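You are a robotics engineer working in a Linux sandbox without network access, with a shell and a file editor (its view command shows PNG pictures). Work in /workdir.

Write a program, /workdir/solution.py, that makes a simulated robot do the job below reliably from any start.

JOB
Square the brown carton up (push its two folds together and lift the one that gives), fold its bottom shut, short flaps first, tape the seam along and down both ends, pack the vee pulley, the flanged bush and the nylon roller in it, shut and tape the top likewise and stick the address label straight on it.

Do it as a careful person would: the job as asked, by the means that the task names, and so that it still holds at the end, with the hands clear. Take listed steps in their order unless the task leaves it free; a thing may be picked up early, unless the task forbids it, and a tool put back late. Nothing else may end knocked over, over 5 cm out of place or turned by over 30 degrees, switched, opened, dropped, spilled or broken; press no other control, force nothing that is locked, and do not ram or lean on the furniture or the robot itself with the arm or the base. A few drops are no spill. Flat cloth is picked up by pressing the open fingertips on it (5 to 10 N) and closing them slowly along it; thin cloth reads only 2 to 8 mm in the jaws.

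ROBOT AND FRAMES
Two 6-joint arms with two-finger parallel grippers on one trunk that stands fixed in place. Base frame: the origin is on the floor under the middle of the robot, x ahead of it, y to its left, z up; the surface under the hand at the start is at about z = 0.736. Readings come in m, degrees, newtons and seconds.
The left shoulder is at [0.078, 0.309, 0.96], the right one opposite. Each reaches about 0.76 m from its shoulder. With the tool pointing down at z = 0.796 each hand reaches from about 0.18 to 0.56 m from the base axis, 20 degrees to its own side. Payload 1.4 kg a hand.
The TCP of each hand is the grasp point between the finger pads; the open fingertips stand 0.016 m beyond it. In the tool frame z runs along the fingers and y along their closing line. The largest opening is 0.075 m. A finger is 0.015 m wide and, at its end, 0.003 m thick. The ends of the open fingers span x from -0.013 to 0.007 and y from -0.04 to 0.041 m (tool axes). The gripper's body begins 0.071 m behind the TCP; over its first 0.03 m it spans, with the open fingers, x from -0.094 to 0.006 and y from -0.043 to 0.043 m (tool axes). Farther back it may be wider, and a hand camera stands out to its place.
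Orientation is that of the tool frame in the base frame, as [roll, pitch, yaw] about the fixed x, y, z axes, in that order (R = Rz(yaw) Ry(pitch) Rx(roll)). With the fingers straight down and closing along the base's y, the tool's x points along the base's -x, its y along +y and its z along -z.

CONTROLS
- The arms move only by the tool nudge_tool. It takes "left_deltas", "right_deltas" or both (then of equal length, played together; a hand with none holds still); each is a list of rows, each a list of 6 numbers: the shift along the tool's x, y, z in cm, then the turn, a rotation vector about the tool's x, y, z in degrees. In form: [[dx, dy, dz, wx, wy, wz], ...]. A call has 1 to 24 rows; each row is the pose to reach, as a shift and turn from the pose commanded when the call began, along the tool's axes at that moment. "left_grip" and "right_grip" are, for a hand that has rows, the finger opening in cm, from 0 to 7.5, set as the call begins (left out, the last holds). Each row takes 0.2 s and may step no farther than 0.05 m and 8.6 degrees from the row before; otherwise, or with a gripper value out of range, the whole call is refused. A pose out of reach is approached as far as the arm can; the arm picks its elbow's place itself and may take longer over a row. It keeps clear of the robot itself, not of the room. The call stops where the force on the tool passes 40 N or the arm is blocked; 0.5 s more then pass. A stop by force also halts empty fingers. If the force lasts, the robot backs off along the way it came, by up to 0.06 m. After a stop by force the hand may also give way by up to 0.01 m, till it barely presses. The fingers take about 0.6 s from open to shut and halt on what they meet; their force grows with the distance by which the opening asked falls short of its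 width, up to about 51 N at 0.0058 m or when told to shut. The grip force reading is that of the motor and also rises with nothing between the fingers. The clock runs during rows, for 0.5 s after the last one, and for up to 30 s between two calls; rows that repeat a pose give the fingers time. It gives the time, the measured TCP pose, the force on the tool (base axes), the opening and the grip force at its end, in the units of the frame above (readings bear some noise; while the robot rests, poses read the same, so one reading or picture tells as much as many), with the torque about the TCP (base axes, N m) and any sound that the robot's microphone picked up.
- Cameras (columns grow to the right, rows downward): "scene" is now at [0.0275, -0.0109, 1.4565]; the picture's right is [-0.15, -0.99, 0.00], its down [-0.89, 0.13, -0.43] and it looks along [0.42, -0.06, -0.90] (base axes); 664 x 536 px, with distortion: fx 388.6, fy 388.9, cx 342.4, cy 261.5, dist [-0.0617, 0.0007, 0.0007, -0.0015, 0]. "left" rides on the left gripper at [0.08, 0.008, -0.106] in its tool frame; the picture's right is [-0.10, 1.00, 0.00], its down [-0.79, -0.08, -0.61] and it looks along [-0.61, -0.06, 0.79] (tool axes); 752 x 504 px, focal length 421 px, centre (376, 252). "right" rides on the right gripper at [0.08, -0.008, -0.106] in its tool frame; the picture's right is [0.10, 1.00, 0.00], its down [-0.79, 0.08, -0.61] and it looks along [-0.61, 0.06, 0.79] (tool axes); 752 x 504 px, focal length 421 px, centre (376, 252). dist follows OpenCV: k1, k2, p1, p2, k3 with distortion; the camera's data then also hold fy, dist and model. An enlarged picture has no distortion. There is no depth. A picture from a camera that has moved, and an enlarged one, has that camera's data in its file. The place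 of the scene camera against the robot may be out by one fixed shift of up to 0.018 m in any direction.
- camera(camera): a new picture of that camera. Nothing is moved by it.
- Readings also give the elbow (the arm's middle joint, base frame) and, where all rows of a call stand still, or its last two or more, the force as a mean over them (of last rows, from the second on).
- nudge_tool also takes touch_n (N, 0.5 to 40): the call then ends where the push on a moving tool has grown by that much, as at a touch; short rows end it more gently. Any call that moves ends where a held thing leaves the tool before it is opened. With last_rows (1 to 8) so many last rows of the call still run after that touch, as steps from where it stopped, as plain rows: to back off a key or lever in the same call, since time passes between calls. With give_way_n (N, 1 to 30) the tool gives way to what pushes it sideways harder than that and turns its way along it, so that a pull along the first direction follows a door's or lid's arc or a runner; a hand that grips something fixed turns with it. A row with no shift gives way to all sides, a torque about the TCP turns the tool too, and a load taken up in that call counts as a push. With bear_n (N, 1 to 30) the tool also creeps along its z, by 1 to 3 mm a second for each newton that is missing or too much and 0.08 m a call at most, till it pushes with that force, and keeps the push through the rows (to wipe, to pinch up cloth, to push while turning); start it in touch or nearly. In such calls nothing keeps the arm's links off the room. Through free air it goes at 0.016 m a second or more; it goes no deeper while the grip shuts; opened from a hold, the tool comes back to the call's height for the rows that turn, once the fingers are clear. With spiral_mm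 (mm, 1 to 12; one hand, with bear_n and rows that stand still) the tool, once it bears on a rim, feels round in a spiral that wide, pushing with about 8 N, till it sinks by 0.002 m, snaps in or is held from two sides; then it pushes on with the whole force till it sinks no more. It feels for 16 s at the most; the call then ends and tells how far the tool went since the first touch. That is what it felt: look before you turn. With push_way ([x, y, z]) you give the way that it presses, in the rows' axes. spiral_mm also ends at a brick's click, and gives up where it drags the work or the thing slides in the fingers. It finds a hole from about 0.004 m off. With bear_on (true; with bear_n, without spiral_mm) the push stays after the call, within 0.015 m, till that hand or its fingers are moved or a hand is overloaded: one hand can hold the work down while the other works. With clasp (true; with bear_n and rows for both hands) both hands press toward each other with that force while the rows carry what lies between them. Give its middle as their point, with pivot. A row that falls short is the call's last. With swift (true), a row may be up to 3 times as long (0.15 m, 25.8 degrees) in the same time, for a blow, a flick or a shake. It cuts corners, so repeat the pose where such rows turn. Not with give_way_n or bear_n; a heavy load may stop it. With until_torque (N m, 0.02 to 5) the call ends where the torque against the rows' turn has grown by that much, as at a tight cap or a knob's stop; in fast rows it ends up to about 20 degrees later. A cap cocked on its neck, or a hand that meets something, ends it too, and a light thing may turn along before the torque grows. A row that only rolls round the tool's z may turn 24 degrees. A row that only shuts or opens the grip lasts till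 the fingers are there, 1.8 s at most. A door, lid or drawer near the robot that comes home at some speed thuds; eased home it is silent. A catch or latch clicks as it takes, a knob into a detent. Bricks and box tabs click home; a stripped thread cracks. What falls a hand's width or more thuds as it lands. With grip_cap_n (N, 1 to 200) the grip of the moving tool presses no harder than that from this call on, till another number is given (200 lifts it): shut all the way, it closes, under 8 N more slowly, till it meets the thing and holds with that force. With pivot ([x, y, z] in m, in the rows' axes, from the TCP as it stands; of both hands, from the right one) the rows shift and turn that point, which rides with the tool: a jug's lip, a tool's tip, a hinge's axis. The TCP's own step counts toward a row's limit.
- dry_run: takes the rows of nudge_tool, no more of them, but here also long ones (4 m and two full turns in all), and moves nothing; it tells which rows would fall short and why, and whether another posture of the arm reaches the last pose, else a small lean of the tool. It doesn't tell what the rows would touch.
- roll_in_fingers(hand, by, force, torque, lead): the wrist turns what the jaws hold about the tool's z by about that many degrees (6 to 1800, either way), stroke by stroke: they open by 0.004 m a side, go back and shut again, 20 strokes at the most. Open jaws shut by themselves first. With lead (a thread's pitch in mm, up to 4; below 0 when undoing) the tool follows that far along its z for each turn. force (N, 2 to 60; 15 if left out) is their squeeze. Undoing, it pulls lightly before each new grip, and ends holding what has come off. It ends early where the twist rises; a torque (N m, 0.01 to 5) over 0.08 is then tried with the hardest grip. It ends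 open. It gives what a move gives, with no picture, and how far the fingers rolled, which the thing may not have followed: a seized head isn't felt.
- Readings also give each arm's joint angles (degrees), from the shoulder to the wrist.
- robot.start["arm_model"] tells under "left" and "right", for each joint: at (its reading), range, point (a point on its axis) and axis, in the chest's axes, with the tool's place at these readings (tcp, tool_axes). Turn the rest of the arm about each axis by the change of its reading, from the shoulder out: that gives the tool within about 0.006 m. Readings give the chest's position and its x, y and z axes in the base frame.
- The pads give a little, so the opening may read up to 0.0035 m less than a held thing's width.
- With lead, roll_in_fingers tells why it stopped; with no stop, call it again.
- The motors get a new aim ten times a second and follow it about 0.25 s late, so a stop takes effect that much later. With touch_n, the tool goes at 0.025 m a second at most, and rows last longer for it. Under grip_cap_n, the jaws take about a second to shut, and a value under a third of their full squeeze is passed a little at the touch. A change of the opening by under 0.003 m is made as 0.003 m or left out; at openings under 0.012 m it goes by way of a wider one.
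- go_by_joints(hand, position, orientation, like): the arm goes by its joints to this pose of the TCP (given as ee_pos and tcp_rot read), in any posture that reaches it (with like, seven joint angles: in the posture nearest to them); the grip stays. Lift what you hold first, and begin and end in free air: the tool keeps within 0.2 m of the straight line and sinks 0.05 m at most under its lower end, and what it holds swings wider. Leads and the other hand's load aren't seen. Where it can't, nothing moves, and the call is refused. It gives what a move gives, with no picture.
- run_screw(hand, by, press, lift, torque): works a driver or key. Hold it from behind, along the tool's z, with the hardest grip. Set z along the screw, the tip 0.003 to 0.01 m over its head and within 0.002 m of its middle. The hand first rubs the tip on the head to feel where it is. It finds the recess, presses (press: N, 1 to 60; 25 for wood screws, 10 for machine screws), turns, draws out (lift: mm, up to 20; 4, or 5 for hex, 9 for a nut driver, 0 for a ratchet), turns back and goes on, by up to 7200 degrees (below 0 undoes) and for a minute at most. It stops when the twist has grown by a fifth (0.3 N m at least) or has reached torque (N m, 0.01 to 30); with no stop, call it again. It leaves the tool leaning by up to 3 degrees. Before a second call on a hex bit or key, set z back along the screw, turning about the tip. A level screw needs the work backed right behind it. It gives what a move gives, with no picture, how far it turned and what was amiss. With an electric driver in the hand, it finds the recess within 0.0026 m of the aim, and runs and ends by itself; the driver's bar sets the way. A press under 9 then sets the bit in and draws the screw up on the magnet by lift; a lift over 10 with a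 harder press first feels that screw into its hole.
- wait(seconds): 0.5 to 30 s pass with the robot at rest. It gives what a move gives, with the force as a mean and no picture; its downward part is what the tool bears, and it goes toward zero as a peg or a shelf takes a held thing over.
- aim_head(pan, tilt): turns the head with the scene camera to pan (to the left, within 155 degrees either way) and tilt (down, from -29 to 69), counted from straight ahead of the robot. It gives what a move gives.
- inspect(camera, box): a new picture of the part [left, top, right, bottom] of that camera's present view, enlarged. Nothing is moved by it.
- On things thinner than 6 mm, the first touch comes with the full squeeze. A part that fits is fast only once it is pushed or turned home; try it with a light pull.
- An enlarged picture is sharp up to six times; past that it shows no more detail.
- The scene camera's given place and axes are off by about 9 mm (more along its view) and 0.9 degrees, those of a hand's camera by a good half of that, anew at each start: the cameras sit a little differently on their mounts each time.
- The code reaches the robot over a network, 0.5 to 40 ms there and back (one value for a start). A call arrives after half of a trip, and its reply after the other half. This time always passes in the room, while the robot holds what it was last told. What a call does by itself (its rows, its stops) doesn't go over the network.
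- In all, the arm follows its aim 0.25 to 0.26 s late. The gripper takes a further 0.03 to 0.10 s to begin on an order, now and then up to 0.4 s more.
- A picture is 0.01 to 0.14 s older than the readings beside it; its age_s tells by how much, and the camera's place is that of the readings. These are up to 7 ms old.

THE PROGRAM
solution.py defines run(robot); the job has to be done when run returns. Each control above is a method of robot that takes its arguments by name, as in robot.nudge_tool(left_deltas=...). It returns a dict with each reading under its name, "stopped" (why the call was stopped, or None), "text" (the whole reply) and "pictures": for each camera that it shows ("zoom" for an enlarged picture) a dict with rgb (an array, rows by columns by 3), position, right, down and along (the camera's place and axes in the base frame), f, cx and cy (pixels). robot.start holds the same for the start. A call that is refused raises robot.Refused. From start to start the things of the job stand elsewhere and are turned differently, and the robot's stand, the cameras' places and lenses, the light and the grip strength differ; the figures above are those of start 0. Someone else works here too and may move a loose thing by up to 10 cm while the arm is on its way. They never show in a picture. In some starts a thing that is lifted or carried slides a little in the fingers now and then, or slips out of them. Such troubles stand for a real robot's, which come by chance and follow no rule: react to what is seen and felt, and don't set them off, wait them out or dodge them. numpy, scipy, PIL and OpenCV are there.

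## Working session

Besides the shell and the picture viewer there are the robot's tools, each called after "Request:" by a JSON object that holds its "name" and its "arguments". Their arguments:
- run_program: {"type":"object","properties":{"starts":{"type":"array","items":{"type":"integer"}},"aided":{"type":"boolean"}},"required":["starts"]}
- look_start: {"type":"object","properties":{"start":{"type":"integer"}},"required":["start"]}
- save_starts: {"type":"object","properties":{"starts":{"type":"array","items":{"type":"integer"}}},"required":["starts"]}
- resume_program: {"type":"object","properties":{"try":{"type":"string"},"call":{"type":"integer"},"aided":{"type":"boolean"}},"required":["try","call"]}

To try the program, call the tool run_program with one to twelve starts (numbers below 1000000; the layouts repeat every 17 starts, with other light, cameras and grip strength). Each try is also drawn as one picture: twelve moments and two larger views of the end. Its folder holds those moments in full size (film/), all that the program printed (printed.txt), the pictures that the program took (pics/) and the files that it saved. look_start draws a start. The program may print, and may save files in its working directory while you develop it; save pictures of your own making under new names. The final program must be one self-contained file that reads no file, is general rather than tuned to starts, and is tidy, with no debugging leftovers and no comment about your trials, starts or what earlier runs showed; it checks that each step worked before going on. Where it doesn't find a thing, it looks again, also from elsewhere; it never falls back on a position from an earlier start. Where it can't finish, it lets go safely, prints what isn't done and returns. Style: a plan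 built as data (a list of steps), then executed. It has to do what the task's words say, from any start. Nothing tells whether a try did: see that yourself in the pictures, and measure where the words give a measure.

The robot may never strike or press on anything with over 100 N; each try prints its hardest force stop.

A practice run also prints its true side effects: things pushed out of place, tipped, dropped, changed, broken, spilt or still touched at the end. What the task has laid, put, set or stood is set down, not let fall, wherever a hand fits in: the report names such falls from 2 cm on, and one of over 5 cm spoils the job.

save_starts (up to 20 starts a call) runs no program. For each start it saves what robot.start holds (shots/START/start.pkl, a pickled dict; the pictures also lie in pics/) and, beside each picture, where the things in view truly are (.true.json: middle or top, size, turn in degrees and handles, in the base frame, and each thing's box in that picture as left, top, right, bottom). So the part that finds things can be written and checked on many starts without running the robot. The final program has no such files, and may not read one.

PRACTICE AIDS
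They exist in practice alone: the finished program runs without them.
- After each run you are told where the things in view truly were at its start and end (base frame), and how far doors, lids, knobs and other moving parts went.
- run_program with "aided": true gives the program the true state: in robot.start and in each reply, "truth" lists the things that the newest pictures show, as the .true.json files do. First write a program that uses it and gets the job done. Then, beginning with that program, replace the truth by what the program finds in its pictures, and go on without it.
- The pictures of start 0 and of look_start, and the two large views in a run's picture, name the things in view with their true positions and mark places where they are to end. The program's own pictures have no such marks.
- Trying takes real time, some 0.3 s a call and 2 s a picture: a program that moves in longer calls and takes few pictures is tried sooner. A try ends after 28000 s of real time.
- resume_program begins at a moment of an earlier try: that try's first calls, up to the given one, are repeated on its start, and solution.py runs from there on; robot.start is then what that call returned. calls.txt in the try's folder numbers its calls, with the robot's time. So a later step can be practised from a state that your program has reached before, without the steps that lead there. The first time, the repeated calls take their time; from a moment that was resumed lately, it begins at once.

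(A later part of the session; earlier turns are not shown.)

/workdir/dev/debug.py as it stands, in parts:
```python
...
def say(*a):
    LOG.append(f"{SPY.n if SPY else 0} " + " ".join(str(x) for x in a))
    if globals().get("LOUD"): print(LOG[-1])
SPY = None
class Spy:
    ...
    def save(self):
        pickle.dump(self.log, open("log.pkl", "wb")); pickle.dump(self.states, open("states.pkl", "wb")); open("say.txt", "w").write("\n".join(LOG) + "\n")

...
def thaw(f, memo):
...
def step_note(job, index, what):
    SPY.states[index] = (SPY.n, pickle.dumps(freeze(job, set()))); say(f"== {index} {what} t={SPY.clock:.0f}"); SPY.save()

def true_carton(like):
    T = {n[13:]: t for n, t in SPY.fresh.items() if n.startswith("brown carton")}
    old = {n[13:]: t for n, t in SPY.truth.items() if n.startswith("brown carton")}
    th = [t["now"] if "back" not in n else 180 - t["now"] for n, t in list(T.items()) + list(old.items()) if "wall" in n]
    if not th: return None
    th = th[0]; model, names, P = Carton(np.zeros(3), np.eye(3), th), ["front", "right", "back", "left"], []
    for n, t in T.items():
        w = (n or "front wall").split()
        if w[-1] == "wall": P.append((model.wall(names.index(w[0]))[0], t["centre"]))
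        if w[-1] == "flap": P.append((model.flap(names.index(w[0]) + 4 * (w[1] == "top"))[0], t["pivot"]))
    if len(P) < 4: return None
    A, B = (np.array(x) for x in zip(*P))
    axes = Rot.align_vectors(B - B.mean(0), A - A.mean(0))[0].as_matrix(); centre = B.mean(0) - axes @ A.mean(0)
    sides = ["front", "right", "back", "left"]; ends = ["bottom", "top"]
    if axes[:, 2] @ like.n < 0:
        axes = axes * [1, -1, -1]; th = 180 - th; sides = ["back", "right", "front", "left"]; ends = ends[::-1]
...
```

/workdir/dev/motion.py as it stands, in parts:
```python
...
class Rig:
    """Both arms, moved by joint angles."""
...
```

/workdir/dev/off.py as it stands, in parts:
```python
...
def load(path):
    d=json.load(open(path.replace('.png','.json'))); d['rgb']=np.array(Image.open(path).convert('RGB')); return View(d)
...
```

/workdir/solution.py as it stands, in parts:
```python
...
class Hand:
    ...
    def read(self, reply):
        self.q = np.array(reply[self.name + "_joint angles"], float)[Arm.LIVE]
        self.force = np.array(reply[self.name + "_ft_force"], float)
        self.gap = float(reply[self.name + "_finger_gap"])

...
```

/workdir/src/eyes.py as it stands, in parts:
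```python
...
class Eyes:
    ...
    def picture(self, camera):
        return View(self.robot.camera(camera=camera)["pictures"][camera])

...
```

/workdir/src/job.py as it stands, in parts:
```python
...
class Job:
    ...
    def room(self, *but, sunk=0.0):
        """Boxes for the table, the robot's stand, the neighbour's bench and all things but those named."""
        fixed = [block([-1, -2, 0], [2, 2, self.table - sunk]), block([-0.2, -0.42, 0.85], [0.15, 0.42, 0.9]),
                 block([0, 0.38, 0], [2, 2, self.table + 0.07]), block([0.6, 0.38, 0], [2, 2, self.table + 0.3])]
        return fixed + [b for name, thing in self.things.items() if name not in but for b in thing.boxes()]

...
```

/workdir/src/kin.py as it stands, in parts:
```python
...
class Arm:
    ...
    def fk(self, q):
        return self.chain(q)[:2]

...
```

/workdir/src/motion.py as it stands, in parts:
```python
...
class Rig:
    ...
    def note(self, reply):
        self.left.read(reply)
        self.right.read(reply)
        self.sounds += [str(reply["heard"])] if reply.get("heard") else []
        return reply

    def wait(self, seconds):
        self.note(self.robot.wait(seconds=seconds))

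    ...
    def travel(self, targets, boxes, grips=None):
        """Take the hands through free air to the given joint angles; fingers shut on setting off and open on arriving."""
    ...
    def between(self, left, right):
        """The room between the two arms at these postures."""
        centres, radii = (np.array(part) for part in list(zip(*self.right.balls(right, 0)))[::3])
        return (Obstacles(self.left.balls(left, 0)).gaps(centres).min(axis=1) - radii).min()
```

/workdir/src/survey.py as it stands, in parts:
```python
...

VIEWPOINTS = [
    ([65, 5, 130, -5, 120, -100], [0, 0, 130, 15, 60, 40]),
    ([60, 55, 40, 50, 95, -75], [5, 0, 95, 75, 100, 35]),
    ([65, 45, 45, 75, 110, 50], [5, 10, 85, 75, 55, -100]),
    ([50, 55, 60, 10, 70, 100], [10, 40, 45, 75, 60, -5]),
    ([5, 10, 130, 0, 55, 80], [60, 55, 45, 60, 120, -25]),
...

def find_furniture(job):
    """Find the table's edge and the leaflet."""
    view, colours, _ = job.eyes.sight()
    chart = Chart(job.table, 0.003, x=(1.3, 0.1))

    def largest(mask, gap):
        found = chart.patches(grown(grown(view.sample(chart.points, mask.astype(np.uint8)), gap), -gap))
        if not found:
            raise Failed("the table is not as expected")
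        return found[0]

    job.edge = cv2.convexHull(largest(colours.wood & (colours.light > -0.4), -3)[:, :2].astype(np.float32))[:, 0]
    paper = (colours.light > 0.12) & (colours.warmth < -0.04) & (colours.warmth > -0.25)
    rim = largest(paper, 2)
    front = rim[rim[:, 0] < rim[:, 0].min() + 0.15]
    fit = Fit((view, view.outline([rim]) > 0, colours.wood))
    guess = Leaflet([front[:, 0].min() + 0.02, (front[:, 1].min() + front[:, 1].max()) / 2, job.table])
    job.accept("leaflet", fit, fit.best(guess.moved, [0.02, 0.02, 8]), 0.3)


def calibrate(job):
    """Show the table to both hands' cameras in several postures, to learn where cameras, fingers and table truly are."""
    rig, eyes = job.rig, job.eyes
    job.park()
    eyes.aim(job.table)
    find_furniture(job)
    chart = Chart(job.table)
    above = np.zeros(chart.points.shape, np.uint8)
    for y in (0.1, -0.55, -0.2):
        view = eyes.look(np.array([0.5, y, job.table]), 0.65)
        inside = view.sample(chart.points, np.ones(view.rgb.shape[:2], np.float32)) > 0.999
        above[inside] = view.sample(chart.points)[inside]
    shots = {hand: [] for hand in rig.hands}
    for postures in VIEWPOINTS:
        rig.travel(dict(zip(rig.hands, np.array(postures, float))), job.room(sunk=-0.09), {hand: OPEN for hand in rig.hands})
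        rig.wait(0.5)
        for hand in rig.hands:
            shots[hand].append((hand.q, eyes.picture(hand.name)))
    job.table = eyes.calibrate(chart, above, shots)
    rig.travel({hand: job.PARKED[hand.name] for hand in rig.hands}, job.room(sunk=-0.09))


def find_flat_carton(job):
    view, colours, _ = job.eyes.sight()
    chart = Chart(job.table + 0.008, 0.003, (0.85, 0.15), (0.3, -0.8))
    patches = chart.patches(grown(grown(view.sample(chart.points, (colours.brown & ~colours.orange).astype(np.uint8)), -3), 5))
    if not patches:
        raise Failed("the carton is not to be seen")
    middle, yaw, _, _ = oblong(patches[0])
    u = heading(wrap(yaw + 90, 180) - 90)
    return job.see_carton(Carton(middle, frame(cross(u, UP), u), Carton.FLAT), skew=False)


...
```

```bash
cd /workdir/dev/old && for f in e10 e11 e14 e25 e26 e27 e28 e33 e34; do echo "#### $f"; cat $f.py; done; cat ../aid.py | sed -n 1,42p
```

```text
#### e10
def main(robot):
    rig = make_rig(robot); L, R = rig.left, rig.right
    T = robot.truth["brown carton"]
    c = np.array(T["centre"]); c[2] = ZT
    u = heading(T["yaw"]); w = cross(UP, u)
    rig.note(robot.aim_head(pan=-20, tilt=55))
    def lean(d, deg, wt=0.3): return oriented(frame(d * sin(deg) - UP * cos(deg), -w), wt)
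    def st(tag): show(rig, tag); print("     ", carton_state(rig))
    A = c - 0.105 * u; C = c + 0.255 * u
    stages = [(20, 0.0), (40, 0.025), (65, 0.07), (90, 0.125), (110, 0.135)]
    def corner(a, s): return A + (s + 0.21) * u + 0.15 * (u * cos(a) + UP * sin(a))
    QL = rig.plan(L, [Goal(A - 0.02 * u + 0.04 * UP, lean(u, 30)), Goal(A - 0.02 * u + 0.002 * UP, lean(u, 30))]
                  + [Goal(A + (s - 0.003) * u + 0.002 * UP, lean(u, max(30, a - 55))) for a, s in stages]
                  + [Goal(A + 0.06 * u + 0.045 * UP, lean(u, 58)), Goal(A - 0.04 * u + 0.12 * UP, lean(u, 50))], ROOM, gap=0)
    QR = rig.plan(R, [Goal(C + 0.02 * u + 0.04 * UP, lean(-u, 0)), Goal(C + 0.02 * u + 0.002 * UP, lean(-u, 0)), Goal(C + 0.006 * u + 0.002 * UP, lean(-u, 0)), Goal(C + 0.004 * u + 0.03 * UP, lean(-u, 0))]
                  + [Goal(corner(a, s) + 0.006 * u - 0.008 * UP, lean(-u, -max(0, a - 90) / 2)) for a, s in stages + [(130, 0.135), (150, 0.135)]], ROOM, gap=0)
    rig.travel({L: QL[0], R: QR[0]}, ROOM, grips={L: 0, R: 0})
    sv = shot(rig, "scene")
    rig.follow({L: [L.pushing(QL[1], -2 * UP), L.pushing(QL[2], 4 * u - 2 * UP)], R: [R.pushing(QR[1], -2 * UP), R.pushing(QR[2], -4 * u - UP), R.pushing(QR[3], -4 * u + UP)]}, step=0.012); st("lift")
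    for F in (22, 26, 30):
        rig.follow({L: [L.pushing(QL[2], F * u + (0.08 * F - 3) * UP)], R: [R.pushing(QR[3], -F * u + (0.5 - 0.1 * F) * UP)]}, step=0.015, rest=2); st(F)
        if robot.fresh["brown carton left wall"]["now"] > 5: break
    for i, (a, s) in enumerate(stages):
        F = 7 if a < 30 else 3 if a < 50 else 1.5
        d = unit(corner(a, s) - A - s * u)
        rig.follow({L: [L.pushing(QL[2 + i], F * u - 1 * UP)], R: [R.pushing(QR[4 + i], -F * d)]}, step=0.015); st(a)
    zoom(rig, "scene", sv, c + 0.08 * u + 0.05 * UP, 0.55)
    rig.follow({L: QL[-2:]}, step=0.02); st("left away")
    for i in (-2, -1):
        rig.follow({R: [R.pushing(QR[i], -1.5 * UP)]}, step=0.012); st("over")
    zoom(rig, "scene", sv, c + 0.08 * u + 0.05 * UP, 0.55)
    rig.follow({R: QR[-2:-6:-1]}, step=0.012); st("back")
    zoom(rig, "scene", sv, c + 0.08 * u + 0.05 * UP, 0.55)
    rig.note(robot.wait(seconds=5)); st("wait")
#### e11
def main(robot):
    rig = make_rig(robot); L, R = rig.left, rig.right
    sv = shot(rig, "scene")
    T = robot.fresh["brown carton"]
    c = np.array(T["centre"]); c[2] = ZT
    u = heading(T["yaw"]); w = cross(UP, u)
    def lean(d, deg, wt=0.3): return oriented(frame(d * sin(deg) - UP * cos(deg), -w), wt)
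    def st(tag): show(rig, tag, "r"); print("     ", carton_state(rig))
    A = c - 0.105 * u
    now = [11, 0, 26]
    def go(a1, s1, F1, tag=""):
        n = int(max(abs(a1 - now[0]) / 12, abs(s1 - now[1]) / 0.04)) + 1
        S = np.linspace(now, [a1, s1, F1], n + 1)[1:]; now[:] = S[-1]
        QL = rig.plan(L, [Goal(A + (s - 0.003 - 0.03 * (a > 118)) * u + (0.008 if s > 0 else 0.002) * UP, lean(u, 55 if s > 0.05 else 35)) for a, s, F in S], ROOM, gap=0, seed=L.q)
        QR = rig.plan(R, [Goal(A + (s + 0.216) * u + 0.15 * (u * cos(a) + UP * sin(a)) - 0.006 * UP, lean(-u, -max(0, a - 90) / 2)) for a, s, F in S], ROOM, gap=0, seed=R.q)
        ways = {R: [R.pushing(q, -F * (u * cos(a) + UP * sin(a))) for q, (a, s, F) in zip(QR, S)]}
        if tag != "free": ways[L] = [L.pushing(q, max(0, F * cos(a)) * u) for q, (a, s, F) in zip(QL, S)]
        rig.follow(ways, step=0.012); st(f"{a1} {tag}")
    go(25, 0, 14); go(45, 0, 7); go(65, 0, 3); go(90, 0, 1); go(90, 0.13, 1); go(110, 0.13, 2)
    rig.follow({L: rig.plan(L, [Goal(A + 0.06 * u + 0.045 * UP, lean(u, 58)), Goal(A - 0.04 * u + 0.12 * UP, lean(u, 50))], ROOM, seed=L.q)}); st("left away")
    go(130, 0.13, 1, "free"); go(150, 0.13, 0, "free")
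    zoom(rig, "scene", sv, c + 0.08 * u + 0.05 * UP, 0.55)
    go(120, 0.13, 0, "free"); go(90, 0.13, 0, "free"); go(70, 0.15, 0, "free"); go(50, 0.15, 0, "free")
    zoom(rig, "scene", sv, c + 0.08 * u + 0.05 * UP, 0.55)
    rig.note(robot.wait(seconds=5)); st("wait")
#### e14
def main(robot):
    rig = make_rig(robot); L, R = rig.left, rig.right
    sv = shot(rig, "scene")
    T = robot.fresh
    u = heading(T["brown carton"]["yaw"]); w = cross(UP, u)
    panels = true_panels(rig)
    hinge = np.array(T["brown carton back bottom flap"]["pivot"]) - 0.04 * u
    def tool(a, s): return frame(w * cos(a) - UP * sin(a), s * u)
    best = None
    for s in (1, -1):
        end = np.array([0.44, -0.19, ZT + 0.171]) + 0.06 * w
        G = lambda h, a, b, back=0: Goal(h - (0.068 + back) * tool(b, s)[:, 2], oriented(tool(a, s), 0.4), local=np.zeros(3))
        goals = [Goal(hinge - 0.068 * w - 0.05 * tool(35, s)[:, 2], oriented(tool(35, s), 0.4), local=np.zeros(3)), G(hinge, 35, 0), G(hinge, 35, 25), G(hinge + 0.05 * UP, 60, 60), G(end + 0.04 * UP - 0.04 * w, 85, 85), G(end + 0.03 * UP, 95, 95), G(end, 90, 90)]
        Q = rig.plan(R, goals, ROOM, gap=0.03)
        print(s, Q.round(0).tolist(), [round(apart(R.arm.fk(q), (0, np.column_stack([x[1] for x in g.along])))[1]) for q, g in zip(Q, goals)])
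        if s == 1: best = Q
    Q = best
    QL = rig.plan(L, [Goal(L.place() - 0.05 * u + 0.05 * UP, oriented(L.arm.fk(L.q)[1], 0.3)), Goal(np.array([0.36, 0.12, 0.98]), oriented(frame(u - UP, -w), 0.3))], ROOM, seed=L.q)
    rig.follow({L: QL})
    rig.travel({R: Q[0]}, ROOM + panels, grips={R: 0.06})
    def st(tag): show(rig, tag, "r"); print("     ", R.gap, carton_state(rig)); zoom(rig, "scene", sv, [0.42, -0.2, 0.87], 0.6)
    rig.follow({R: Q[1:2]}, step=0.015); st("in")
    rig.follow({R: Q[2:3]}, step=0.008, grips={R: 0}, rest=1); st("pinch")
    rig.follow({R: Q[3:6]}, step=0.015, swing=5); st("turned")
    rig.follow({R: Q[6:]}, step=0.01); st("down")
#### e25
def main(robot):
    job = Job(robot); rig = job.rig; L, R = rig.left, rig.right
    c = job.see_carton(); job.gun = Gun([0.6, -0.523, ZT], 4)
    ready_gun(job); take_gun(job, 1)
    job.room = ROOM[:4] + ROOM[6:]
    rig.follow({R: rig.shifted(R, 0.05 * UP, 0.15 * UP)}, step=0.02)
    goals = [roller_goal(c, 0.105, -0.045, 90, -15, off=0.04), roller_goal(c, 0.105, -0.045, 90, -15), roller_goal(c, 0.105, 0, 45, -10), roller_goal(c, 0.02, 0, 0, 0), roller_goal(c, -0.105, 0, 0, 40), roller_goal(c, -0.105, -0.05, -90, 65)]
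    Q = rig.plan(R, goals, job.room); print(Q.round())
    rig.travel({R: Q[0]}, job.room + c.panels())
    job.st("ready", size=0.7)
    print(R.place(Gun.in_hand(Gun.ROLLER)) - goals[0].point, robot.truth.get("red tape gun"))
#### e26
def main(robot):
    job = Job(robot); rig = job.rig; L, R = rig.left, rig.right
    c = job.see_carton(); job.room = ROOM[:4] + ROOM[6:]
    def go(tag, *stages, pic=True, T=2.5):
        goals = [roller_goal(c, *s) for s in stages]
        for g, s in zip(goals, stages): g.force += T * c.axes @ [-cos(s[2]), 0, sin(s[2])]
        rig.follow({R: rig.plan(R, goals, job.room, seed=R.q)}, step=0.008, swing=3); job.tp(tag, pic)
        g = robot.fresh.get("tape gun")
        p, T_ = R.arm.fk(R.q)
        if g: print("     gun true-FK", (1000 * c.axes.T @ (np.array(g["centre"]) - R.place(Gun.in_hand(np.array([0, 0, 0.029]))))).round(), {k: v for k, v in g.items() if k not in ("box", "centre", "name")})
    go("up", (0.105, 0.008, 90, -15, 4), (0.105, 0.022, 90, -15, 1.5), pic=False)
    go("over", (0.100, 0.008, 0, -15, 0), T=1)
    go("down", (0.095, 0, 0, -15, 6), T=1, pic=False)
    go("top", (0.07, 0, 0, -10, 7))
    go("top", (0.045, 0, 0, -10, 7))
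    print([n for n in robot.fresh])
#### e27
def main(robot):
    job = Job(robot); rig = job.rig; L, R = rig.left, rig.right
    c = job.see_carton(); job.room = ROOM[:4] + ROOM[6:]
    def goals_of(stages, T):
        goals = [roller_goal(c, *s) for s in stages]
        for g, s in zip(goals, stages): g.force += T * c.axes @ [-cos(s[2]), 0, sin(s[2])]; g.point = g.point + 0.012 * UP - 0.006 * c.w
        return goals
    def go(tag, *stages, pic=True, T=1.5):
        rig.follow({R: rig.plan(R, goals_of(stages, T), job.room, seed=R.q)}, step=0.008, swing=3); job.tp(tag, pic)
    future = [(0.04, 0, 0, -10), (0.0, 0, 0, 5), (-0.05, 0, 0, 25), (-0.1, 0, 0, 45), (-0.12, 0, -90, 48), (-0.105, -0.05, -90, 52)]
    Q = rig.plan(R, goals_of(future, 0), job.room, seed=R.q)
    swept = [b for q in Q for b in R.balls(q, 0.03)]
    tool = c.axes @ frame([0, -sin(45), -cos(45)], -EX)
    def at(h, press=0): return Goal(c.rim + c.axes @ [-0.06, 0.06, h], oriented(tool, 0.3), force=-press * UP, avoid=swept)
    way = rig.plan(L, [at(0.03), at(0.004), at(0.002, 13)], job.room, gap=0.0); print(way.round())
    rig.follow({L: rig.shifted(L, 0.005 * UP, 0.03 * UP)}, step=0.015)
    rig.follow({L: way[:1]}, grips={L: 0.0})
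    rig.follow({L: way[1:]}, step=0.012); job.tp("L on", False)
    go("top", (0.0, 0, 0, 5, 7), (-0.05, 0, 0, 25, 6), (-0.095, 0, 0, 40, 5), pic=False)
    go("over", (-0.125, 0.0, 0, 45, 2), pic=False)
    go("over", (-0.12, -0.015, -90, 48, 0))
    go("wall", (-0.105, -0.015, -90, 50, 4), pic=False)
    go("wall", (-0.105, -0.05, -90, 52, 4))
    for p in (40, 30, 20):
        go("cut", (-0.105, -0.05, -90, p, 4), T=0, pic=p < 30)
    go("away", (-0.105, -0.05, -90, 18, 0, 0.02), T=0)
#### e28
def main(robot):
    job = Job(robot); rig = job.rig; L, R = rig.left, rig.right
    c = job.see_carton(); job.room = ROOM[:4] + ROOM[6:]
    rig.follow({R: rig.shifted(R, -0.015 * c.u + 0.04 * UP, 0.11 * UP - 0.03 * c.w)}, step=0.02)
    gun = Gun([0.6, -0.523, ZT], 4); grip = gun.at(Gun.GRIP * [1, 1, 0])
    yaw = azimuth(R.arm.point[0] - grip) - 105
    gun = Gun(grip - turn(UP, yaw) @ (Gun.GRIP * [1, 1, 0]), yaw)
    rig.travel({R: rig.plan(R, [gun.grip_goal(1, 0.1)], job.room)[0]}, job.room + c.panels())
    lay_gun(job, gun, 1)
    job.room = job.room + gun.boxes()
    rig.follow({L: rig.shifted(L, 0.005 * UP, 0.05 * UP + 0.03 * c.w)}, step=0.015); job.st("free", size=0.35)
    tip_over(job, np.array([0.44, -0.07, ZT]), -15)
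    tip_over(job, np.array([0.43, -0.09, ZT]), -30)
#### e33
def main(robot):
    job = Job(robot, "top"); rig = job.rig; L, R = rig.left, rig.right
    job.room = ROOM
    job.park(R)
    sv = shot(rig, "scene")
    def st(tag, cam=True):
        t = robot.fresh.get("address label"); p, T = L.arm.fk(L.q)
        print(robot.n, tag, L.gap, L.force, t and ((np.array(t["centre"]) - p) @ T, {k: v for k, v in t.items() if k not in ("box", "name")}))
        zoom(rig, "scene", sv, p + 0.03 * T[:, 2], 0.25)
        if cam: shot(rig, "left")
    c = np.array([0.555, 0.075, 0.817]); a = heading(15)
    best = None
    def tool(a, tilt, s): return frame(a * cos(tilt) - UP * sin(tilt), s * cross(UP, a))
    G = lambda p, a, tilt, s: Goal(p, oriented(tool(a, tilt, s), 1), local=TCP)
    e = c - 0.05 * a
    for s in (1, -1):
        Q = rig.plan(L, [G(e - 0.05 * a + 0.015 * UP, a, 15, s), G(e, a, 15, s), G(e - 0.01 * a + 0.02 * UP, a, 15, s), G(e - 0.03 * a + 0.05 * UP, a, 15, s), G(e - 0.05 * a + 0.11 * UP, a, 15, s)], job.room, gap=0.03)
        print(s, Q.round())
        if s == 1: best = Q
    Q, s = best, 1
    rig.travel({L: Q[0]}, job.room, grips={L: 0.03}); st("before")
    rig.follow({L: Q[1:2]}, step=0.01); st("at")
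    rig.grip(L, 0); st("pinched", False)
    rig.follow({L: Q[2:3]}, step=0.006); st("up", False)
    rig.follow({L: Q[3:]}, step=0.008); st("free")
    shot(rig, "right")
#### e34
def main(robot):
    job = Job(robot, "top"); rig = job.rig; L, R = rig.left, rig.right
    job.room = ROOM
    sv = shot(rig, "scene")
    c = np.array([0.46, -0.17, 0.752]); a = heading(-40); w = cross(UP, a)
    def st(tag, cam=None):
        t = robot.fresh.get("address label"); p, T = L.arm.fk(L.q)
        print(robot.n, tag, L.place().round(3), L.force, R.force, t and {k: v for k, v in t.items() if k not in ("box", "name", "size")})
        if cam == "s": zoom(rig, "scene", sv, c, 0.25)
        elif cam: shot(rig, cam)
    def tool(a, tilt): return frame(a * cos(tilt) - UP * sin(tilt), cross(UP, a))
    G = lambda p, tilt: Goal(p, oriented(tool(a, tilt), 1), local=TCP)
    e = c - 0.05 * a
    Q = rig.plan(L, [G(e + 0.09 * UP, 30), G(e + 0.06 * UP + 0.02 * a, 30), G(e + 0.035 * UP + 0.008 * a, 30), G(e + 0.012 * UP + 0.002 * a, 30), G(e + 0.018 * UP + 0.002 * a, 30), G(e + 0.018 * UP - 0.03 * a, 30), G(e + 0.06 * UP - 0.06 * a, 30)], job.room, gap=0.0); print(Q.round())
    rig.travel({L: Q[0]}, job.room); st("above", "left")
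    rig.follow({L: Q[1:2]}, step=0.008); st("touch", "left")
    rig.follow({L: Q[2:3]}, step=0.008); st("half", "left")
    rig.follow({L: Q[3:4]}, step=0.008); st("down", "left"); st("", "s")
    T = frame(w * sin(20) - UP * cos(20), -w)
    P = lambda s, h, f=0: Goal(c + s * a + h * UP, oriented(T, 0.4), force=-f * UP)
    QR = rig.plan(R, [P(0.025, 0.05), P(0.025, 0.002), P(0.025, 0.002, 4)], job.room, gap=0)
    rig.travel({R: QR[0]}, job.room, grips={R: 0})
    rig.follow({R: QR[1:]}, step=0.012); st("pressed", "right")
    rig.follow({L: Q[4:5]}, grips={L: 0.013}, rest=2); st("open", "left")
    rig.follow({L: Q[5:6]}, step=0.006); st("back", "left")
    rig.follow({L: Q[6:]}, step=0.015); st("away", "left")
    QR = rig.plan(R, [P(0.0, 0.002, 3), P(-0.025, 0.002, 3), P(-0.05, 0.002, 3), P(-0.05, 0.05)], job.room, gap=0, seed=R.q)
    rig.follow({R: QR}, step=0.01); st("rubbed", "right"); st("", "left"); st("", "s")
def true_carton(rig, end):
    """Carton from the truth; n points to that end ('bottom' or 'top'), u to the right."""
    T = {n[13:]: t for n, t in rig.robot.fresh.items() if n.startswith("brown carton")}
    old = {n[13:]: t for n, t in rig.robot.truth.items() if n.startswith("brown carton")}
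    th = [t["now"] if "back" not in n else 180 - t["now"] for n, t in list(T.items()) + list(old.items()) if "wall" in n][0]
    model, names, P = Carton(np.zeros(3), np.eye(3), th), ["front", "right", "back", "left"], []
    for n, t in T.items():
        w = (n or "front wall").split()
        if w[-1] == "wall": P.append((model.wall(names.index(w[0]))[0], t["centre"]))
        if w[-1] == "flap": P.append((model.flap(names.index(w[0]) + 4 * (w[1] == "top"))[0], t["pivot"]))
    A, B = (np.array(x) for x in zip(*P))
    axes = Rot.align_vectors(B - B.mean(0), A - A.mean(0))[0].as_matrix(); centre = B.mean(0) - axes @ A.mean(0)
    if np.abs(A @ axes.T + centre - B).max() > 0.008: print("truth misfit", np.abs(A @ axes.T + centre - B).max())
    sides = ["front", "right", "back", "left"]; ends = ["bottom", "top"]
    if end == "top":
        axes = axes * [1, -1, -1]; th = 180 - th; sides = ["back", "right", "front", "left"]; ends = ends[::-1]
    if (axes[:, 0] @ [0.5, -1, 0] if abs(axes[2, 0]) < 0.3 else axes[:, 1] @ [0.3, 1, 0]) < 0:
        axes = axes * [-1, -1, 1]; sides = sides[2:] + sides[:2]
    return Carton(centre, axes, th, [old.get(f"{s} {e} flap", {"now": 0})["now"] for e in ends for s in sides])

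class Job:
    def __init__(self, robot, end="bottom"):
        self.robot, self.rig, self.end = robot, make_rig(robot), end
        self.room, self.table = ROOM, ZT
        self.place, self.seam = np.array([0.43, -0.11, ZT]), -48
        self.sv = None
    def see_carton(self):
        self.carton = true_carton(self.rig, self.end); return self.carton
    def st(self, tag, pic=True, size=0.5):
        c = self.see_carton(); L, R = self.rig.left, self.rig.right
        lag = lambda h: (1000 * c.axes.T @ (h.arm.fk(h.aim)[0] - h.arm.fk(h.q)[0])).round().astype(int)
        print(self.robot.n, tag, c.centre.round(3), f"az={azimuth(c.u):.0f} tilt={np.degrees(np.arccos(np.clip(c.n[2], -1, 1))):.0f} th={c.skew:.0f}", c.flaps.round().astype(int), f"gaps {L.gap*1000:.0f} {R.gap*1000:.0f} lag", lag(L), lag(R))
        if pic:
            self.sv = self.sv or shot(self.rig, "scene")
            zoom(self.rig, "scene", self.sv, c.centre + 0.03 * UP, size)
    def see_gun(self):
        return self.gun
    def tp(self, tag, pic=True):
        self.st(tag, pic, 0.4); c = self.carton; R = self.rig.right
        print("     roller", (1000 * c.axes.T @ (R.place(Gun.in_hand(Gun.ROLLER)) - c.rim)).round(), "F", (c.axes.T @ R.force).round(1), [{k: v for k, v in t.items() if k != "box"} for n, t in self.robot.fresh.items() if "tape" in n and "gun" not in n])
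    def park(self, *hands):
        self.rig.travel({h: np.array([-20., -10, 100, 60, 90, 0]) for h in hands}, self.room + self.see_carton().panels())
```

View /workdir/start0/pics/000_scene.png

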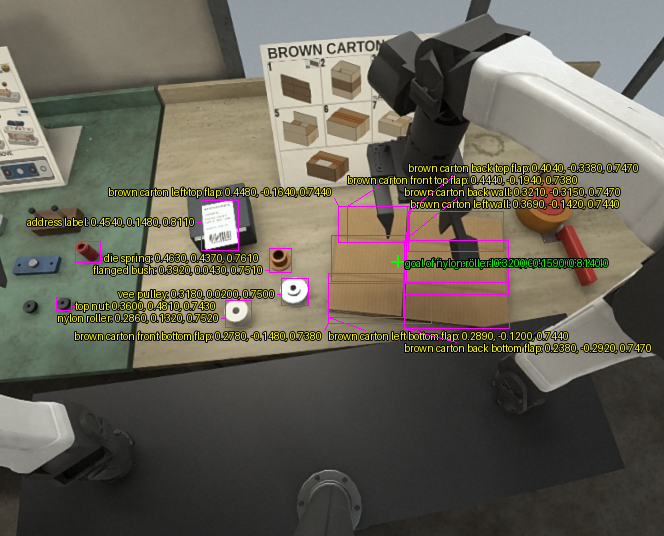

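```bash
cd /workdir && cat > dev/build.py <<'EOF'
#!/usr/bin/env python3
"""build.py [final] [RUN_START:STEP] [NAME=VALUE ...] [+extra]  -> solution.py"""
import sys, pickle, glob, re, os
ORDER = "kin motion cam eyes things job survey flat flaps tape turn pack label plan".split()
def source(final=False):
    src = "\n\n".join(open(f"/workdir/src/{f}.py").read() for f in ORDER if os.path.exists(f"/workdir/src/{f}.py"))
    if final:
        return "".join(l for l in src.splitlines(True) if not l.rstrip().endswith("#D"))
    return src + "\n\n" + open("/workdir/dev/debug.py").read()
if __name__ == "__main__":
    src = source("final" in sys.argv)
    for a in sys.argv[1:]:
        if "=" in a: src += a + "\n"
        elif a[0] == "+": src += open(f"/workdir/dev/{a[1:]}.py").read()
        elif ":" in a:
            r, k = a.split(":"); n, _, s = r.partition("_")
            run = sorted(glob.glob(f"/workdir/runs/{int(n):03d}_start{s or '*'}"))[0]
            call, state = pickle.load(open(run + "/states.pkl", "rb"))[int(k)]
            src += f'RESUME = {k}, {call}, "{state.hex()}"\n'
            print("resume", os.path.basename(run), "call", call)
    open("/workdir/solution.py", "w").write(src)
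    exec(compile(src, "solution.py", "exec"), {})
EOF
chmod +x dev/build.py
cat > dev/lay.py <<'EOF'
import sys, json, glob, pickle
sys.path.insert(0, "/workdir/dev")
import build
exec(compile(build.source(), "src", "exec"))
def layout(s):
    T = {}
    for f in sorted(glob.glob(f"/workdir/shots/{s}/**/*.true.json", recursive=True)):
        d = json.load(open(f)); d = d if isinstance(d, list) else d.get("things", d)
        T.update({t["name"]: t for t in d})
    return T
EOF
python3 - <<'EOF'
exec(open('/workdir/dev/lay.py').read())
T=layout(6)
for n,t in T.items(): print({k:v for k,v in t.items() if k!='box'})
print([ (s,[n for n in ('tape gun','red tape gun','leaflet','address label','brown carton') if n not in layout(s)]) for s in range(17)])
EOF
cat dev/off.py | head -30
```

```text
{'name': 'brown carton', 'centre': [0.444, -0.187, 0.744], 'size': [0.21, 0.096, 0.004], 'yaw': -96.0, 'tilt': 0, 'foot_top_z': [0.742, 0.745]}
{'name': 'vee pulley', 'centre': [0.332, 0.139, 0.756], 'size': [0.054, 0.054, 0.028], 'yaw': -128.0, 'tilt': 0, 'foot_top_z': [0.742, 0.77]}
{'name': 'brown carton inside', 'top': [0.403, -0.182, 0.82], 'size': [0.198, 0.138], 'yaw': -96.0}
{'name': 'flanged bush', 'centre': [0.434, 0.184, 0.757], 'size': [0.046, 0.046, 0.03], 'yaw': 146.0, 'tilt': 0, 'foot_top_z': [0.742, 0.772]}
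{'name': 'nylon roller', 'centre': [0.451, 0.069, 0.758], 'size': [0.044, 0.044, 0.032], 'yaw': -34.0, 'tilt': 0, 'foot_top_z': [0.742, 0.774]}
{'name': 'address label', 'centre': [0.555, 0.074, 0.817], 'size': [0.062, 0.1, 0.0], 'yaw': -75.0, 'tilt': 0, 'foot_top_z': [0.816, 0.818]}
{'name': 'top nut', 'centre': [0.378, 0.557, 0.749], 'size': [0.026, 0.026, 0.014], 'yaw': 94.0, 'tilt': 0, 'foot_top_z': [0.742, 0.756]}
{'name': 'brown carton left bottom flap', 'centre': [0.366, -0.148, 0.75], 'handles': [[0.334, -0.169, 0.751]], 'moves': 'turns', 'axis': [-0.1, -0.99, 0.03], 'pivot': [0.404, -0.152, 0.75], 'now': 0.0, 'shut_open': [90.0, 0.0]}
{'name': 'brown carton front bottom flap', 'centre': [0.359, -0.178, 0.744], 'handles': [[0.333, -0.141, 0.744]], 'moves': 'turns', 'axis': [0.1, 0.99, 0.0], 'pivot': [0.397, -0.182, 0.744], 'now': 0.0, 'shut_open': [90.0, 0.0]}
{'name': 'die spring', 'centre': [0.485, 0.524, 0.767], 'size': [0.025, 0.025, 0.05], 'yaw': -86.0, 'tilt': 0, 'foot_top_z': [0.742, 0.792]}
{'name': 'brown carton left wall', 'centre': [0.448, -0.157, 0.75], 'moves': 'turns', 'axis': [-0.99, 0.1, 0.0], 'pivot': [0.44, -0.231, 0.751], 'now': 2.0, 'shut_open': [90.0, 0.0]}
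{'name': 'brown carton back bottom flap', 'centre': [0.343, -0.327, 0.753], 'handles': [[0.31, -0.358, 0.753]], 'moves': 'turns', 'axis': [-0.1, -0.99, 0.0], 'pivot': [0.381, -0.331, 0.753], 'now': 0.0, 'shut_open': [90.0, 0.0]}
{'name': 'brown carton back wall', 'centre': [0.429, -0.336, 0.753], 'moves': 'turns', 'axis': [-0.99, 0.1, 0.0], 'pivot': [0.418, -0.44, 0.751], 'now': 178.0, 'shut_open': [90.0, 0.0]}
{'name': 'strip guide', 'centre': [0.343, 0.71, 0.747], 'size': [0.016, 0.044, 0.011], 'yaw': -80.0, 'tilt': 0, 'foot_top_z': [0.742, 0.753]}
{'name': 'backing plate', 'centre': [0.468, 0.643, 0.752], 'size': [0.096, 0.038, 0.02], 'yaw': -89.0, 'tilt': 0, 'foot_top_z': [0.742, 0.762]}
{'name': 'brown carton left top flap', 'centre': [0.53, -0.165, 0.75], 'handles': [[0.559, -0.168, 0.75]], 'moves': 'turns', 'axis': [0.1, 0.99, -0.03], 'pivot': [0.492, -0.161, 0.75], 'now': 0.0, 'shut_open': [90.0, 0.0]}
[(0, ['tape gun', 'red tape gun', 'leaflet']), (1, ['tape gun', 'red tape gun', 'leaflet']), (2, ['tape gun', 'leaflet', 'brown carton']), (3, ['tape gun', 'red tape gun', 'leaflet']), (4, ['tape gun', 'red tape gun', 'leaflet']), (5, ['tape gun', 'red tape gun', 'leaflet', 'brown carton']), (6, ['tape gun', 'red tape gun', 'leaflet']), (7, ['tape gun', 'red tape gun', 'leaflet', 'brown carton']), (8, ['tape gun', 'red tape gun', 'leaflet']), (9, ['tape gun', 'red tape gun', 'leaflet']), (10, ['tape gun', 'red tape gun', 'leaflet']), (11, ['tape gun', 'red tape gun', 'leaflet']), (12, ['tape gun', 'red tape gun', 'leaflet']), (13, ['tape gun', 'leaflet']), (14, ['tape gun', 'red tape gun', 'leaflet']), (15, ['tape gun', 'red tape gun', 'leaflet']), (16, ['tape gun', 'red tape gun', 'leaflet', 'brown carton'])]
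import sys,json,glob,pickle,os
for f in ['kin','motion','cam']: exec(open(f'/workdir/dev/{f}.py').read())
from PIL import Image
np.set_printoptions(precision=4,suppress=True,linewidth=170)
def load(path):
    d=json.load(open(path.replace('.png','.json'))); d['rgb']=np.array(Image.open(path).convert('RGB')); return View(d)
def rundir(n,s='*'): return sorted(glob.glob(f'/workdir/runs/{int(n):03d}_start{s}'))[0]
def ortho(v,c,z,half,res,grid=0.01):
    n=int(2*half/res); a=(np.arange(n)-n/2)*res
    X,Y=np.meshgrid(c[0]-a,c[1]-a,indexing='ij')
    uv=v.pixel(np.dstack([X,Y,np.full_like(X,z)])).astype(np.float32)
    im=cv2.remap(v.rgb,uv[...,0],uv[...,1],cv2.INTER_CUBIC)
    if grid:
        for k in range(-60,61):
            i=int(round(n/2-k*grid/res))
            if 0<=i<n:
                w=0.6 if k%5==0 else 0.2
                im[i]=im[i]*(1-w)+w*np.array([0,255,255]); im[:,i]=im[:,i]*(1-w)+w*np.array([0,255,255])
    return im
def save(im,name='a'): Image.fromarray(im).save(f'/workdir/my/{name}.png')
_d=pickle.load(open('/workdir/shots/0/start.pkl','rb'))
AL=Arm(_d['arm_model']['left'],np.array(_d['chest position'])); AR=Arm(_d['arm_model']['right'],np.array(_d['chest position']))
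def truth(s):
    T={}
    for c in ['scene','left','right']:
        for t in json.load(open(f'/workdir/shots/{s}/pics/000_{c}.true.json'))['things']: T.setdefault(t['name'],t)
    return T
os.path.exists("/workdir/my/a.png") and os.remove("/workdir/my/a.png")
```

```bash
cd /workdir && cat > src/plan.py <<'EOF'
# ---------------------------------------------------------------- the plan

PLAN = [
    ("learn where cameras and fingers are", calibrate),
    ("find the things", find_things),
]


def run(robot):
    robot, job, first = begin(robot)  #D
    job = Job(robot)  #F
    for index, (what, step, *details) in enumerate(PLAN):
        if index < first: continue  #D
        if step_note(job, index, what): return  #D
        try:
            step(job, *details)
        except (Failed, robot.Refused) as trouble:
            fail_note(job, trouble)  #D
            print(f"Could not {what}: {trouble}.")
            return
    step_note(job, len(PLAN), "end")  #D
EOF
python3 - <<'EOF'
import re
p='/workdir/dev/debug.py'; s=open(p).read()
s=s.replace('''say(f"== {index} {what} t={SPY.clock:.0f}"); SPY.save()
''','''say(f"== {index} {what} t={SPY.clock:.0f}"); SPY.save()
    return index == globals().get("UNTIL")
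def begin(robot):
    if "RESUME" not in globals():
        robot = Spy(robot); return robot, Job(robot), 0
    robot = Spy(robot, RESUME[1]); job = thaw(pickle.loads(bytes.fromhex(RESUME[2])), {})
    if not globals().get("DRY"): job.rig.note(robot.start)
    for k, v in globals().get("FRESH", {}).items(): job.__dict__.setdefault(k, v)
    return robot, job, RESUME[0]
def fail_note(job, trouble):
    import traceback
    say("FAILED", trouble, "<-", " ".join(f.name for f in traceback.extract_tb(trouble.__traceback__)[1:])); SPY.save()
_run = run
def run(robot):
    try: _run(robot)
    finally: SPY.save()
''')
open(p,'w').write(s)
p='/workdir/dev/build.py'; s=open(p).read()
s=s.replace('''        return "".join(l for l in src.splitlines(True) if not l.rstrip().endswith("#D"))
''','''        return "".join(l.replace("  #F", "") for l in src.splitlines(True) if not l.rstrip().endswith("#D"))
    src = "".join(l for l in src.splitlines(True) if not l.rstrip().endswith("#F"))
''')
open(p,'w').write(s)
EOF
dev/build.py LOUD=1 && python3 - <<'EOF'
exec(open('/workdir/dev/lay.py').read())
class R: start=pickle.load(open('/workdir/shots/0/start.pkl','rb'))
rig=Rig(R)
for l,r in VIEWPOINTS: print(round(rig.between(np.array(l,float),np.array(r,float)),3), rig.left.arm.fk(l)[0], rig.right.arm.fk(r)[0])
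EOF
```

```text
0.089 [ 0.344 -0.024  0.972] [ 0.395 -0.192  0.926]
-0.015 [ 0.415 -0.201  0.95 ] [ 0.335 -0.28   1.018]
0.019 [ 0.288 -0.131  0.966] [ 0.417 -0.209  1.028]
-0.0 [ 0.412 -0.272  0.945] [ 0.501 -0.141  1.022]
-0.038 [0.429 0.136 0.924] [0.407 0.102 0.918]
0.117 [0.467 0.197 0.997] [0.341 0.044 0.921]
```

Request:
{"name": "run_program", "arguments": {"starts": [6], "aided": true}}

```text
start 6: the program ran to its end; ended at 14 s after 17 calls; force stops 0; side effects: none; picture: runs/051_start6/film.png
truly, at the start (base frame, m): brown carton middle [0.444, -0.187, 0.744], turned -96.0 degrees; vee pulley middle [0.332, 0.139, 0.756], turned -128.0 degrees; brown carton inside top [0.403, -0.182, 0.82], turned -96.0 degrees; flanged bush middle [0.434, 0.184, 0.757], turned 146.0 degrees; nylon roller middle [0.451, 0.069, 0.758], turned -34.0 degrees; address label middle [0.555, 0.074, 0.817], turned -75.0 degrees; top nut middle [0.378, 0.557, 0.749], turned 94.0 degrees; brown carton left bottom flap middle [0.366, -0.148, 0.75], turned to 0.0 degrees (shut 90.0, open 0.0); brown carton front bottom flap middle [0.359, -0.178, 0.744], turned to 0.0 degrees (shut 90.0, open 0.0); die spring middle [0.485, 0.524, 0.767], turned -86.0 degrees; brown carton left wall middle [0.448, -0.157, 0.75], turned to 2.0 degrees (shut 90.0, open 0.0); brown carton back bottom flap middle [0.343, -0.327, 0.753], turned to 0.0 degrees (shut 90.0, open 0.0); brown carton back wall middle [0.429, -0.336, 0.753], turned to 178.0 degrees (shut 90.0, open 0.0); strip guide middle [0.343, 0.71, 0.747], turned -80.0 degrees; backing plate middle [0.468, 0.643, 0.752], turned -89.0 degrees; brown carton left top flap middle [0.53, -0.165, 0.75],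 turned to 0.0 degrees (shut 90.0, open 0.0)
truly, at the end (base frame, m): brown carton middle [0.444, -0.187, 0.744], turned -96.0 degrees; vee pulley middle [0.332, 0.139, 0.756], turned -128.0 degrees; brown carton inside top [0.403, -0.182, 0.82], turned -96.0 degrees; flanged bush middle [0.434, 0.184, 0.757], turned 146.0 degrees; nylon roller middle [0.451, 0.069, 0.758], turned -34.0 degrees; address label middle [0.555, 0.074, 0.817], turned -75.0 degrees; brown carton left bottom flap middle [0.366, -0.148, 0.75], turned to 0.0 degrees (shut 90.0, open 0.0); brown carton left wall middle [0.448, -0.157, 0.75], turned to 2.0 degrees (shut 90.0, open 0.0); brown carton front bottom flap middle [0.359, -0.178, 0.744], turned to 0.0 degrees (shut 90.0, open 0.0); brown carton left top flap middle [0.53, -0.165, 0.75], turned to 0.0 degrees (shut 90.0, open 0.0); brown carton front top flap middle [0.53, -0.196, 0.744], turned to 0.0 degrees (shut 90.0, open 0.0); brown carton back bottom flap middle [0.343, -0.327, 0.753], turned to 0.0 degrees (shut 90.0, open 0.0); brown carton back wall middle [0.429, -0.336, 0.753], turned to 178.0 degrees (shut 90.0, open 0.0); brown carton back top flap middle [0.515, -0.345, 0.753], turned to 0.0 degrees (shut 90.0, open 0.0); label feeder middle [0.587, 0.083, 0.779], turned -75.0 degrees; red tape gun middle [0.6, -0.523, 0.771], turned 4.0 degrees
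truly, parts that move: brown carton left bottom flap turns from 90 (shut) to 0 (open) degrees: 0 at the start, 0 to 0 on the way, 0 at the end; brown carton front bottom flap turns from 90 (shut) to 0 (open) degrees: 0 at the start, 0 to 0 on the way, 0 at the end; brown carton left wall turns from 90 (shut) to 0 (open) degrees: 2 at the start, 2 to 2 on the way, 2 at the end; brown carton back bottom flap turns from 90 (shut) to 0 (open) degrees: 0 at the start, 0 to 0 on the way, 0 at the end; brown carton back wall turns from 90 (shut) to 0 (open) degrees: 178 at the start, 178 to 178 on the way, 178 at the end; brown carton left top flap turns from 90 (shut) to 0 (open) degrees: 0 at the start, 0 to 0 on the way, 0 at the end; brown carton back top flap turns from 90 (shut) to 0 (open) degrees: 0 at the start, 0 to 0 on the way, 0 at the end; brown carton front top flap turns from 90 (shut) to 0 (open) degrees: 0 at the start, 0 to 0 on the way, 0 at the end
2 == 0 learn where cameras and fingers are t=0
8 see leaflet a=0.57 s=0.91 [ 0.738 -0.122  0.74 ] 13
17 FAILED no free way for the arm <- calibrate travel
Could not learn where cameras and fingers are: no free way for the arm.
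```

```bash
cd /workdir && python3 - <<'EOF'
p='/workdir/src/survey.py'; s=open(p).read()
a=s.index("VIEWPOINTS = ["); b=s.index("def find_furniture")
s=s[:a]+'''VIEWPOINTS = {
    "left": [[65, 5, 130, -5, 120, -100], [60, 55, 40, 50, 95, -75], [65, 45, 45, 75, 110, 50], [50, 55, 60, 10, 70, 100],
             [5, 10, 130, 0, 55, 80], [-15, 0, 130, 40, 50, 20], [10, 25, 70, 75, 65, -85], [30, 0, 125, 45, 90, 0]],
    "right": [[-45, 10, 120, 30, 55, -40], [-25, 0, 125, 45, 90, 60], [0, 0, 130, 15, 60, 40], [5, 0, 95, 75, 100, 35],
              [5, 10, 85, 75, 55, -100], [10, 40, 45, 75, 60, -5], [60, 55, 45, 60, 120, -25], [65, 15, 120, 5, 115, -80]],
}


'''+s[b:]
a=s.index("    for postures in VIEWPOINTS:"); b=s.index("def find_flat_carton")
s=s[:a]+'''    for hand in rig.hands:
        for posture in VIEWPOINTS[hand.name]:
            rig.travel({hand: np.array(posture, float)}, job.room(sunk=-0.09), {hand: OPEN})
            rig.wait(0.5)
            shots[hand].append((hand.q, eyes.picture(hand.name)))
        rig.travel({hand: job.PARKED[hand.name]}, job.room(sunk=-0.09))
    job.table = eyes.calibrate(chart, above, shots)


'''+s[b:]
open(p,'w').write(s)
EOF
python3 - <<'EOF'
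exec(open('/workdir/dev/lay.py').read())
class R: start=pickle.load(open('/workdir/shots/0/start.pkl','rb'))
rig=Rig(R)
for h in rig.hands:
    for q in VIEWPOINTS[h.name]:
        p,Rm=h.arm.fk(q); c=p+Rm@[0.08,0,-0.106]; d=Rm@[-0.61,0,0.79]
        print(h.name,q,p,(c+d*(0.74-c[2])/d[2])[:2], round(np.degrees(np.arccos(-d[2]))))
EOF
```

```text
left [65, 5, 130, -5, 120, -100] [ 0.344 -0.024  0.972] [ 0.4   -0.244] 44
left [60, 55, 40, 50, 95, -75] [ 0.415 -0.201  0.95 ] [ 0.363 -0.48 ] 53
left [65, 45, 45, 75, 110, 50] [ 0.288 -0.131  0.966] [ 0.716 -0.22 ] 63
left [50, 55, 60, 10, 70, 100] [ 0.412 -0.272  0.945] [ 0.636 -0.387] 51
left [5, 10, 130, 0, 55, 80] [0.429 0.136 0.924] [0.621 0.131] 46
left [-15, 0, 130, 40, 50, 20] [0.321 0.247 0.916] [0.536 0.204] 51
left [10, 25, 70, 75, 65, -85] [0.467 0.197 0.997] [ 0.453 -0.326] 64
left [30, 0, 125, 45, 90, 0] [0.279 0.173 0.888] [0.422 0.091] 48
right [-45, 10, 120, 30, 55, -40] [ 0.35  -0.488  0.884] [ 0.94  -0.405] 76
right [-25, 0, 125, 45, 90, 60] [ 0.325 -0.382  0.892] [ 0.362 -0.523] 44
right [0, 0, 130, 15, 60, 40] [ 0.395 -0.192  0.926] [ 0.762 -0.171] 63
right [5, 0, 95, 75, 100, 35] [ 0.335 -0.28   1.018] [ 0.631 -0.472] 52
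right [5, 10, 85, 75, 55, -100] [ 0.417 -0.209  1.028] [0.294 0.649] 72
right [10, 40, 45, 75, 60, -5] [ 0.501 -0.141  1.022] [0.99  0.254] 66
right [60, 55, 45, 60, 120, -25] [0.407 0.102 0.918] [0.577 0.292] 55
right [65, 15, 120, 5, 115, -80] [0.341 0.044 0.921] [0.369 0.24 ] 48
```

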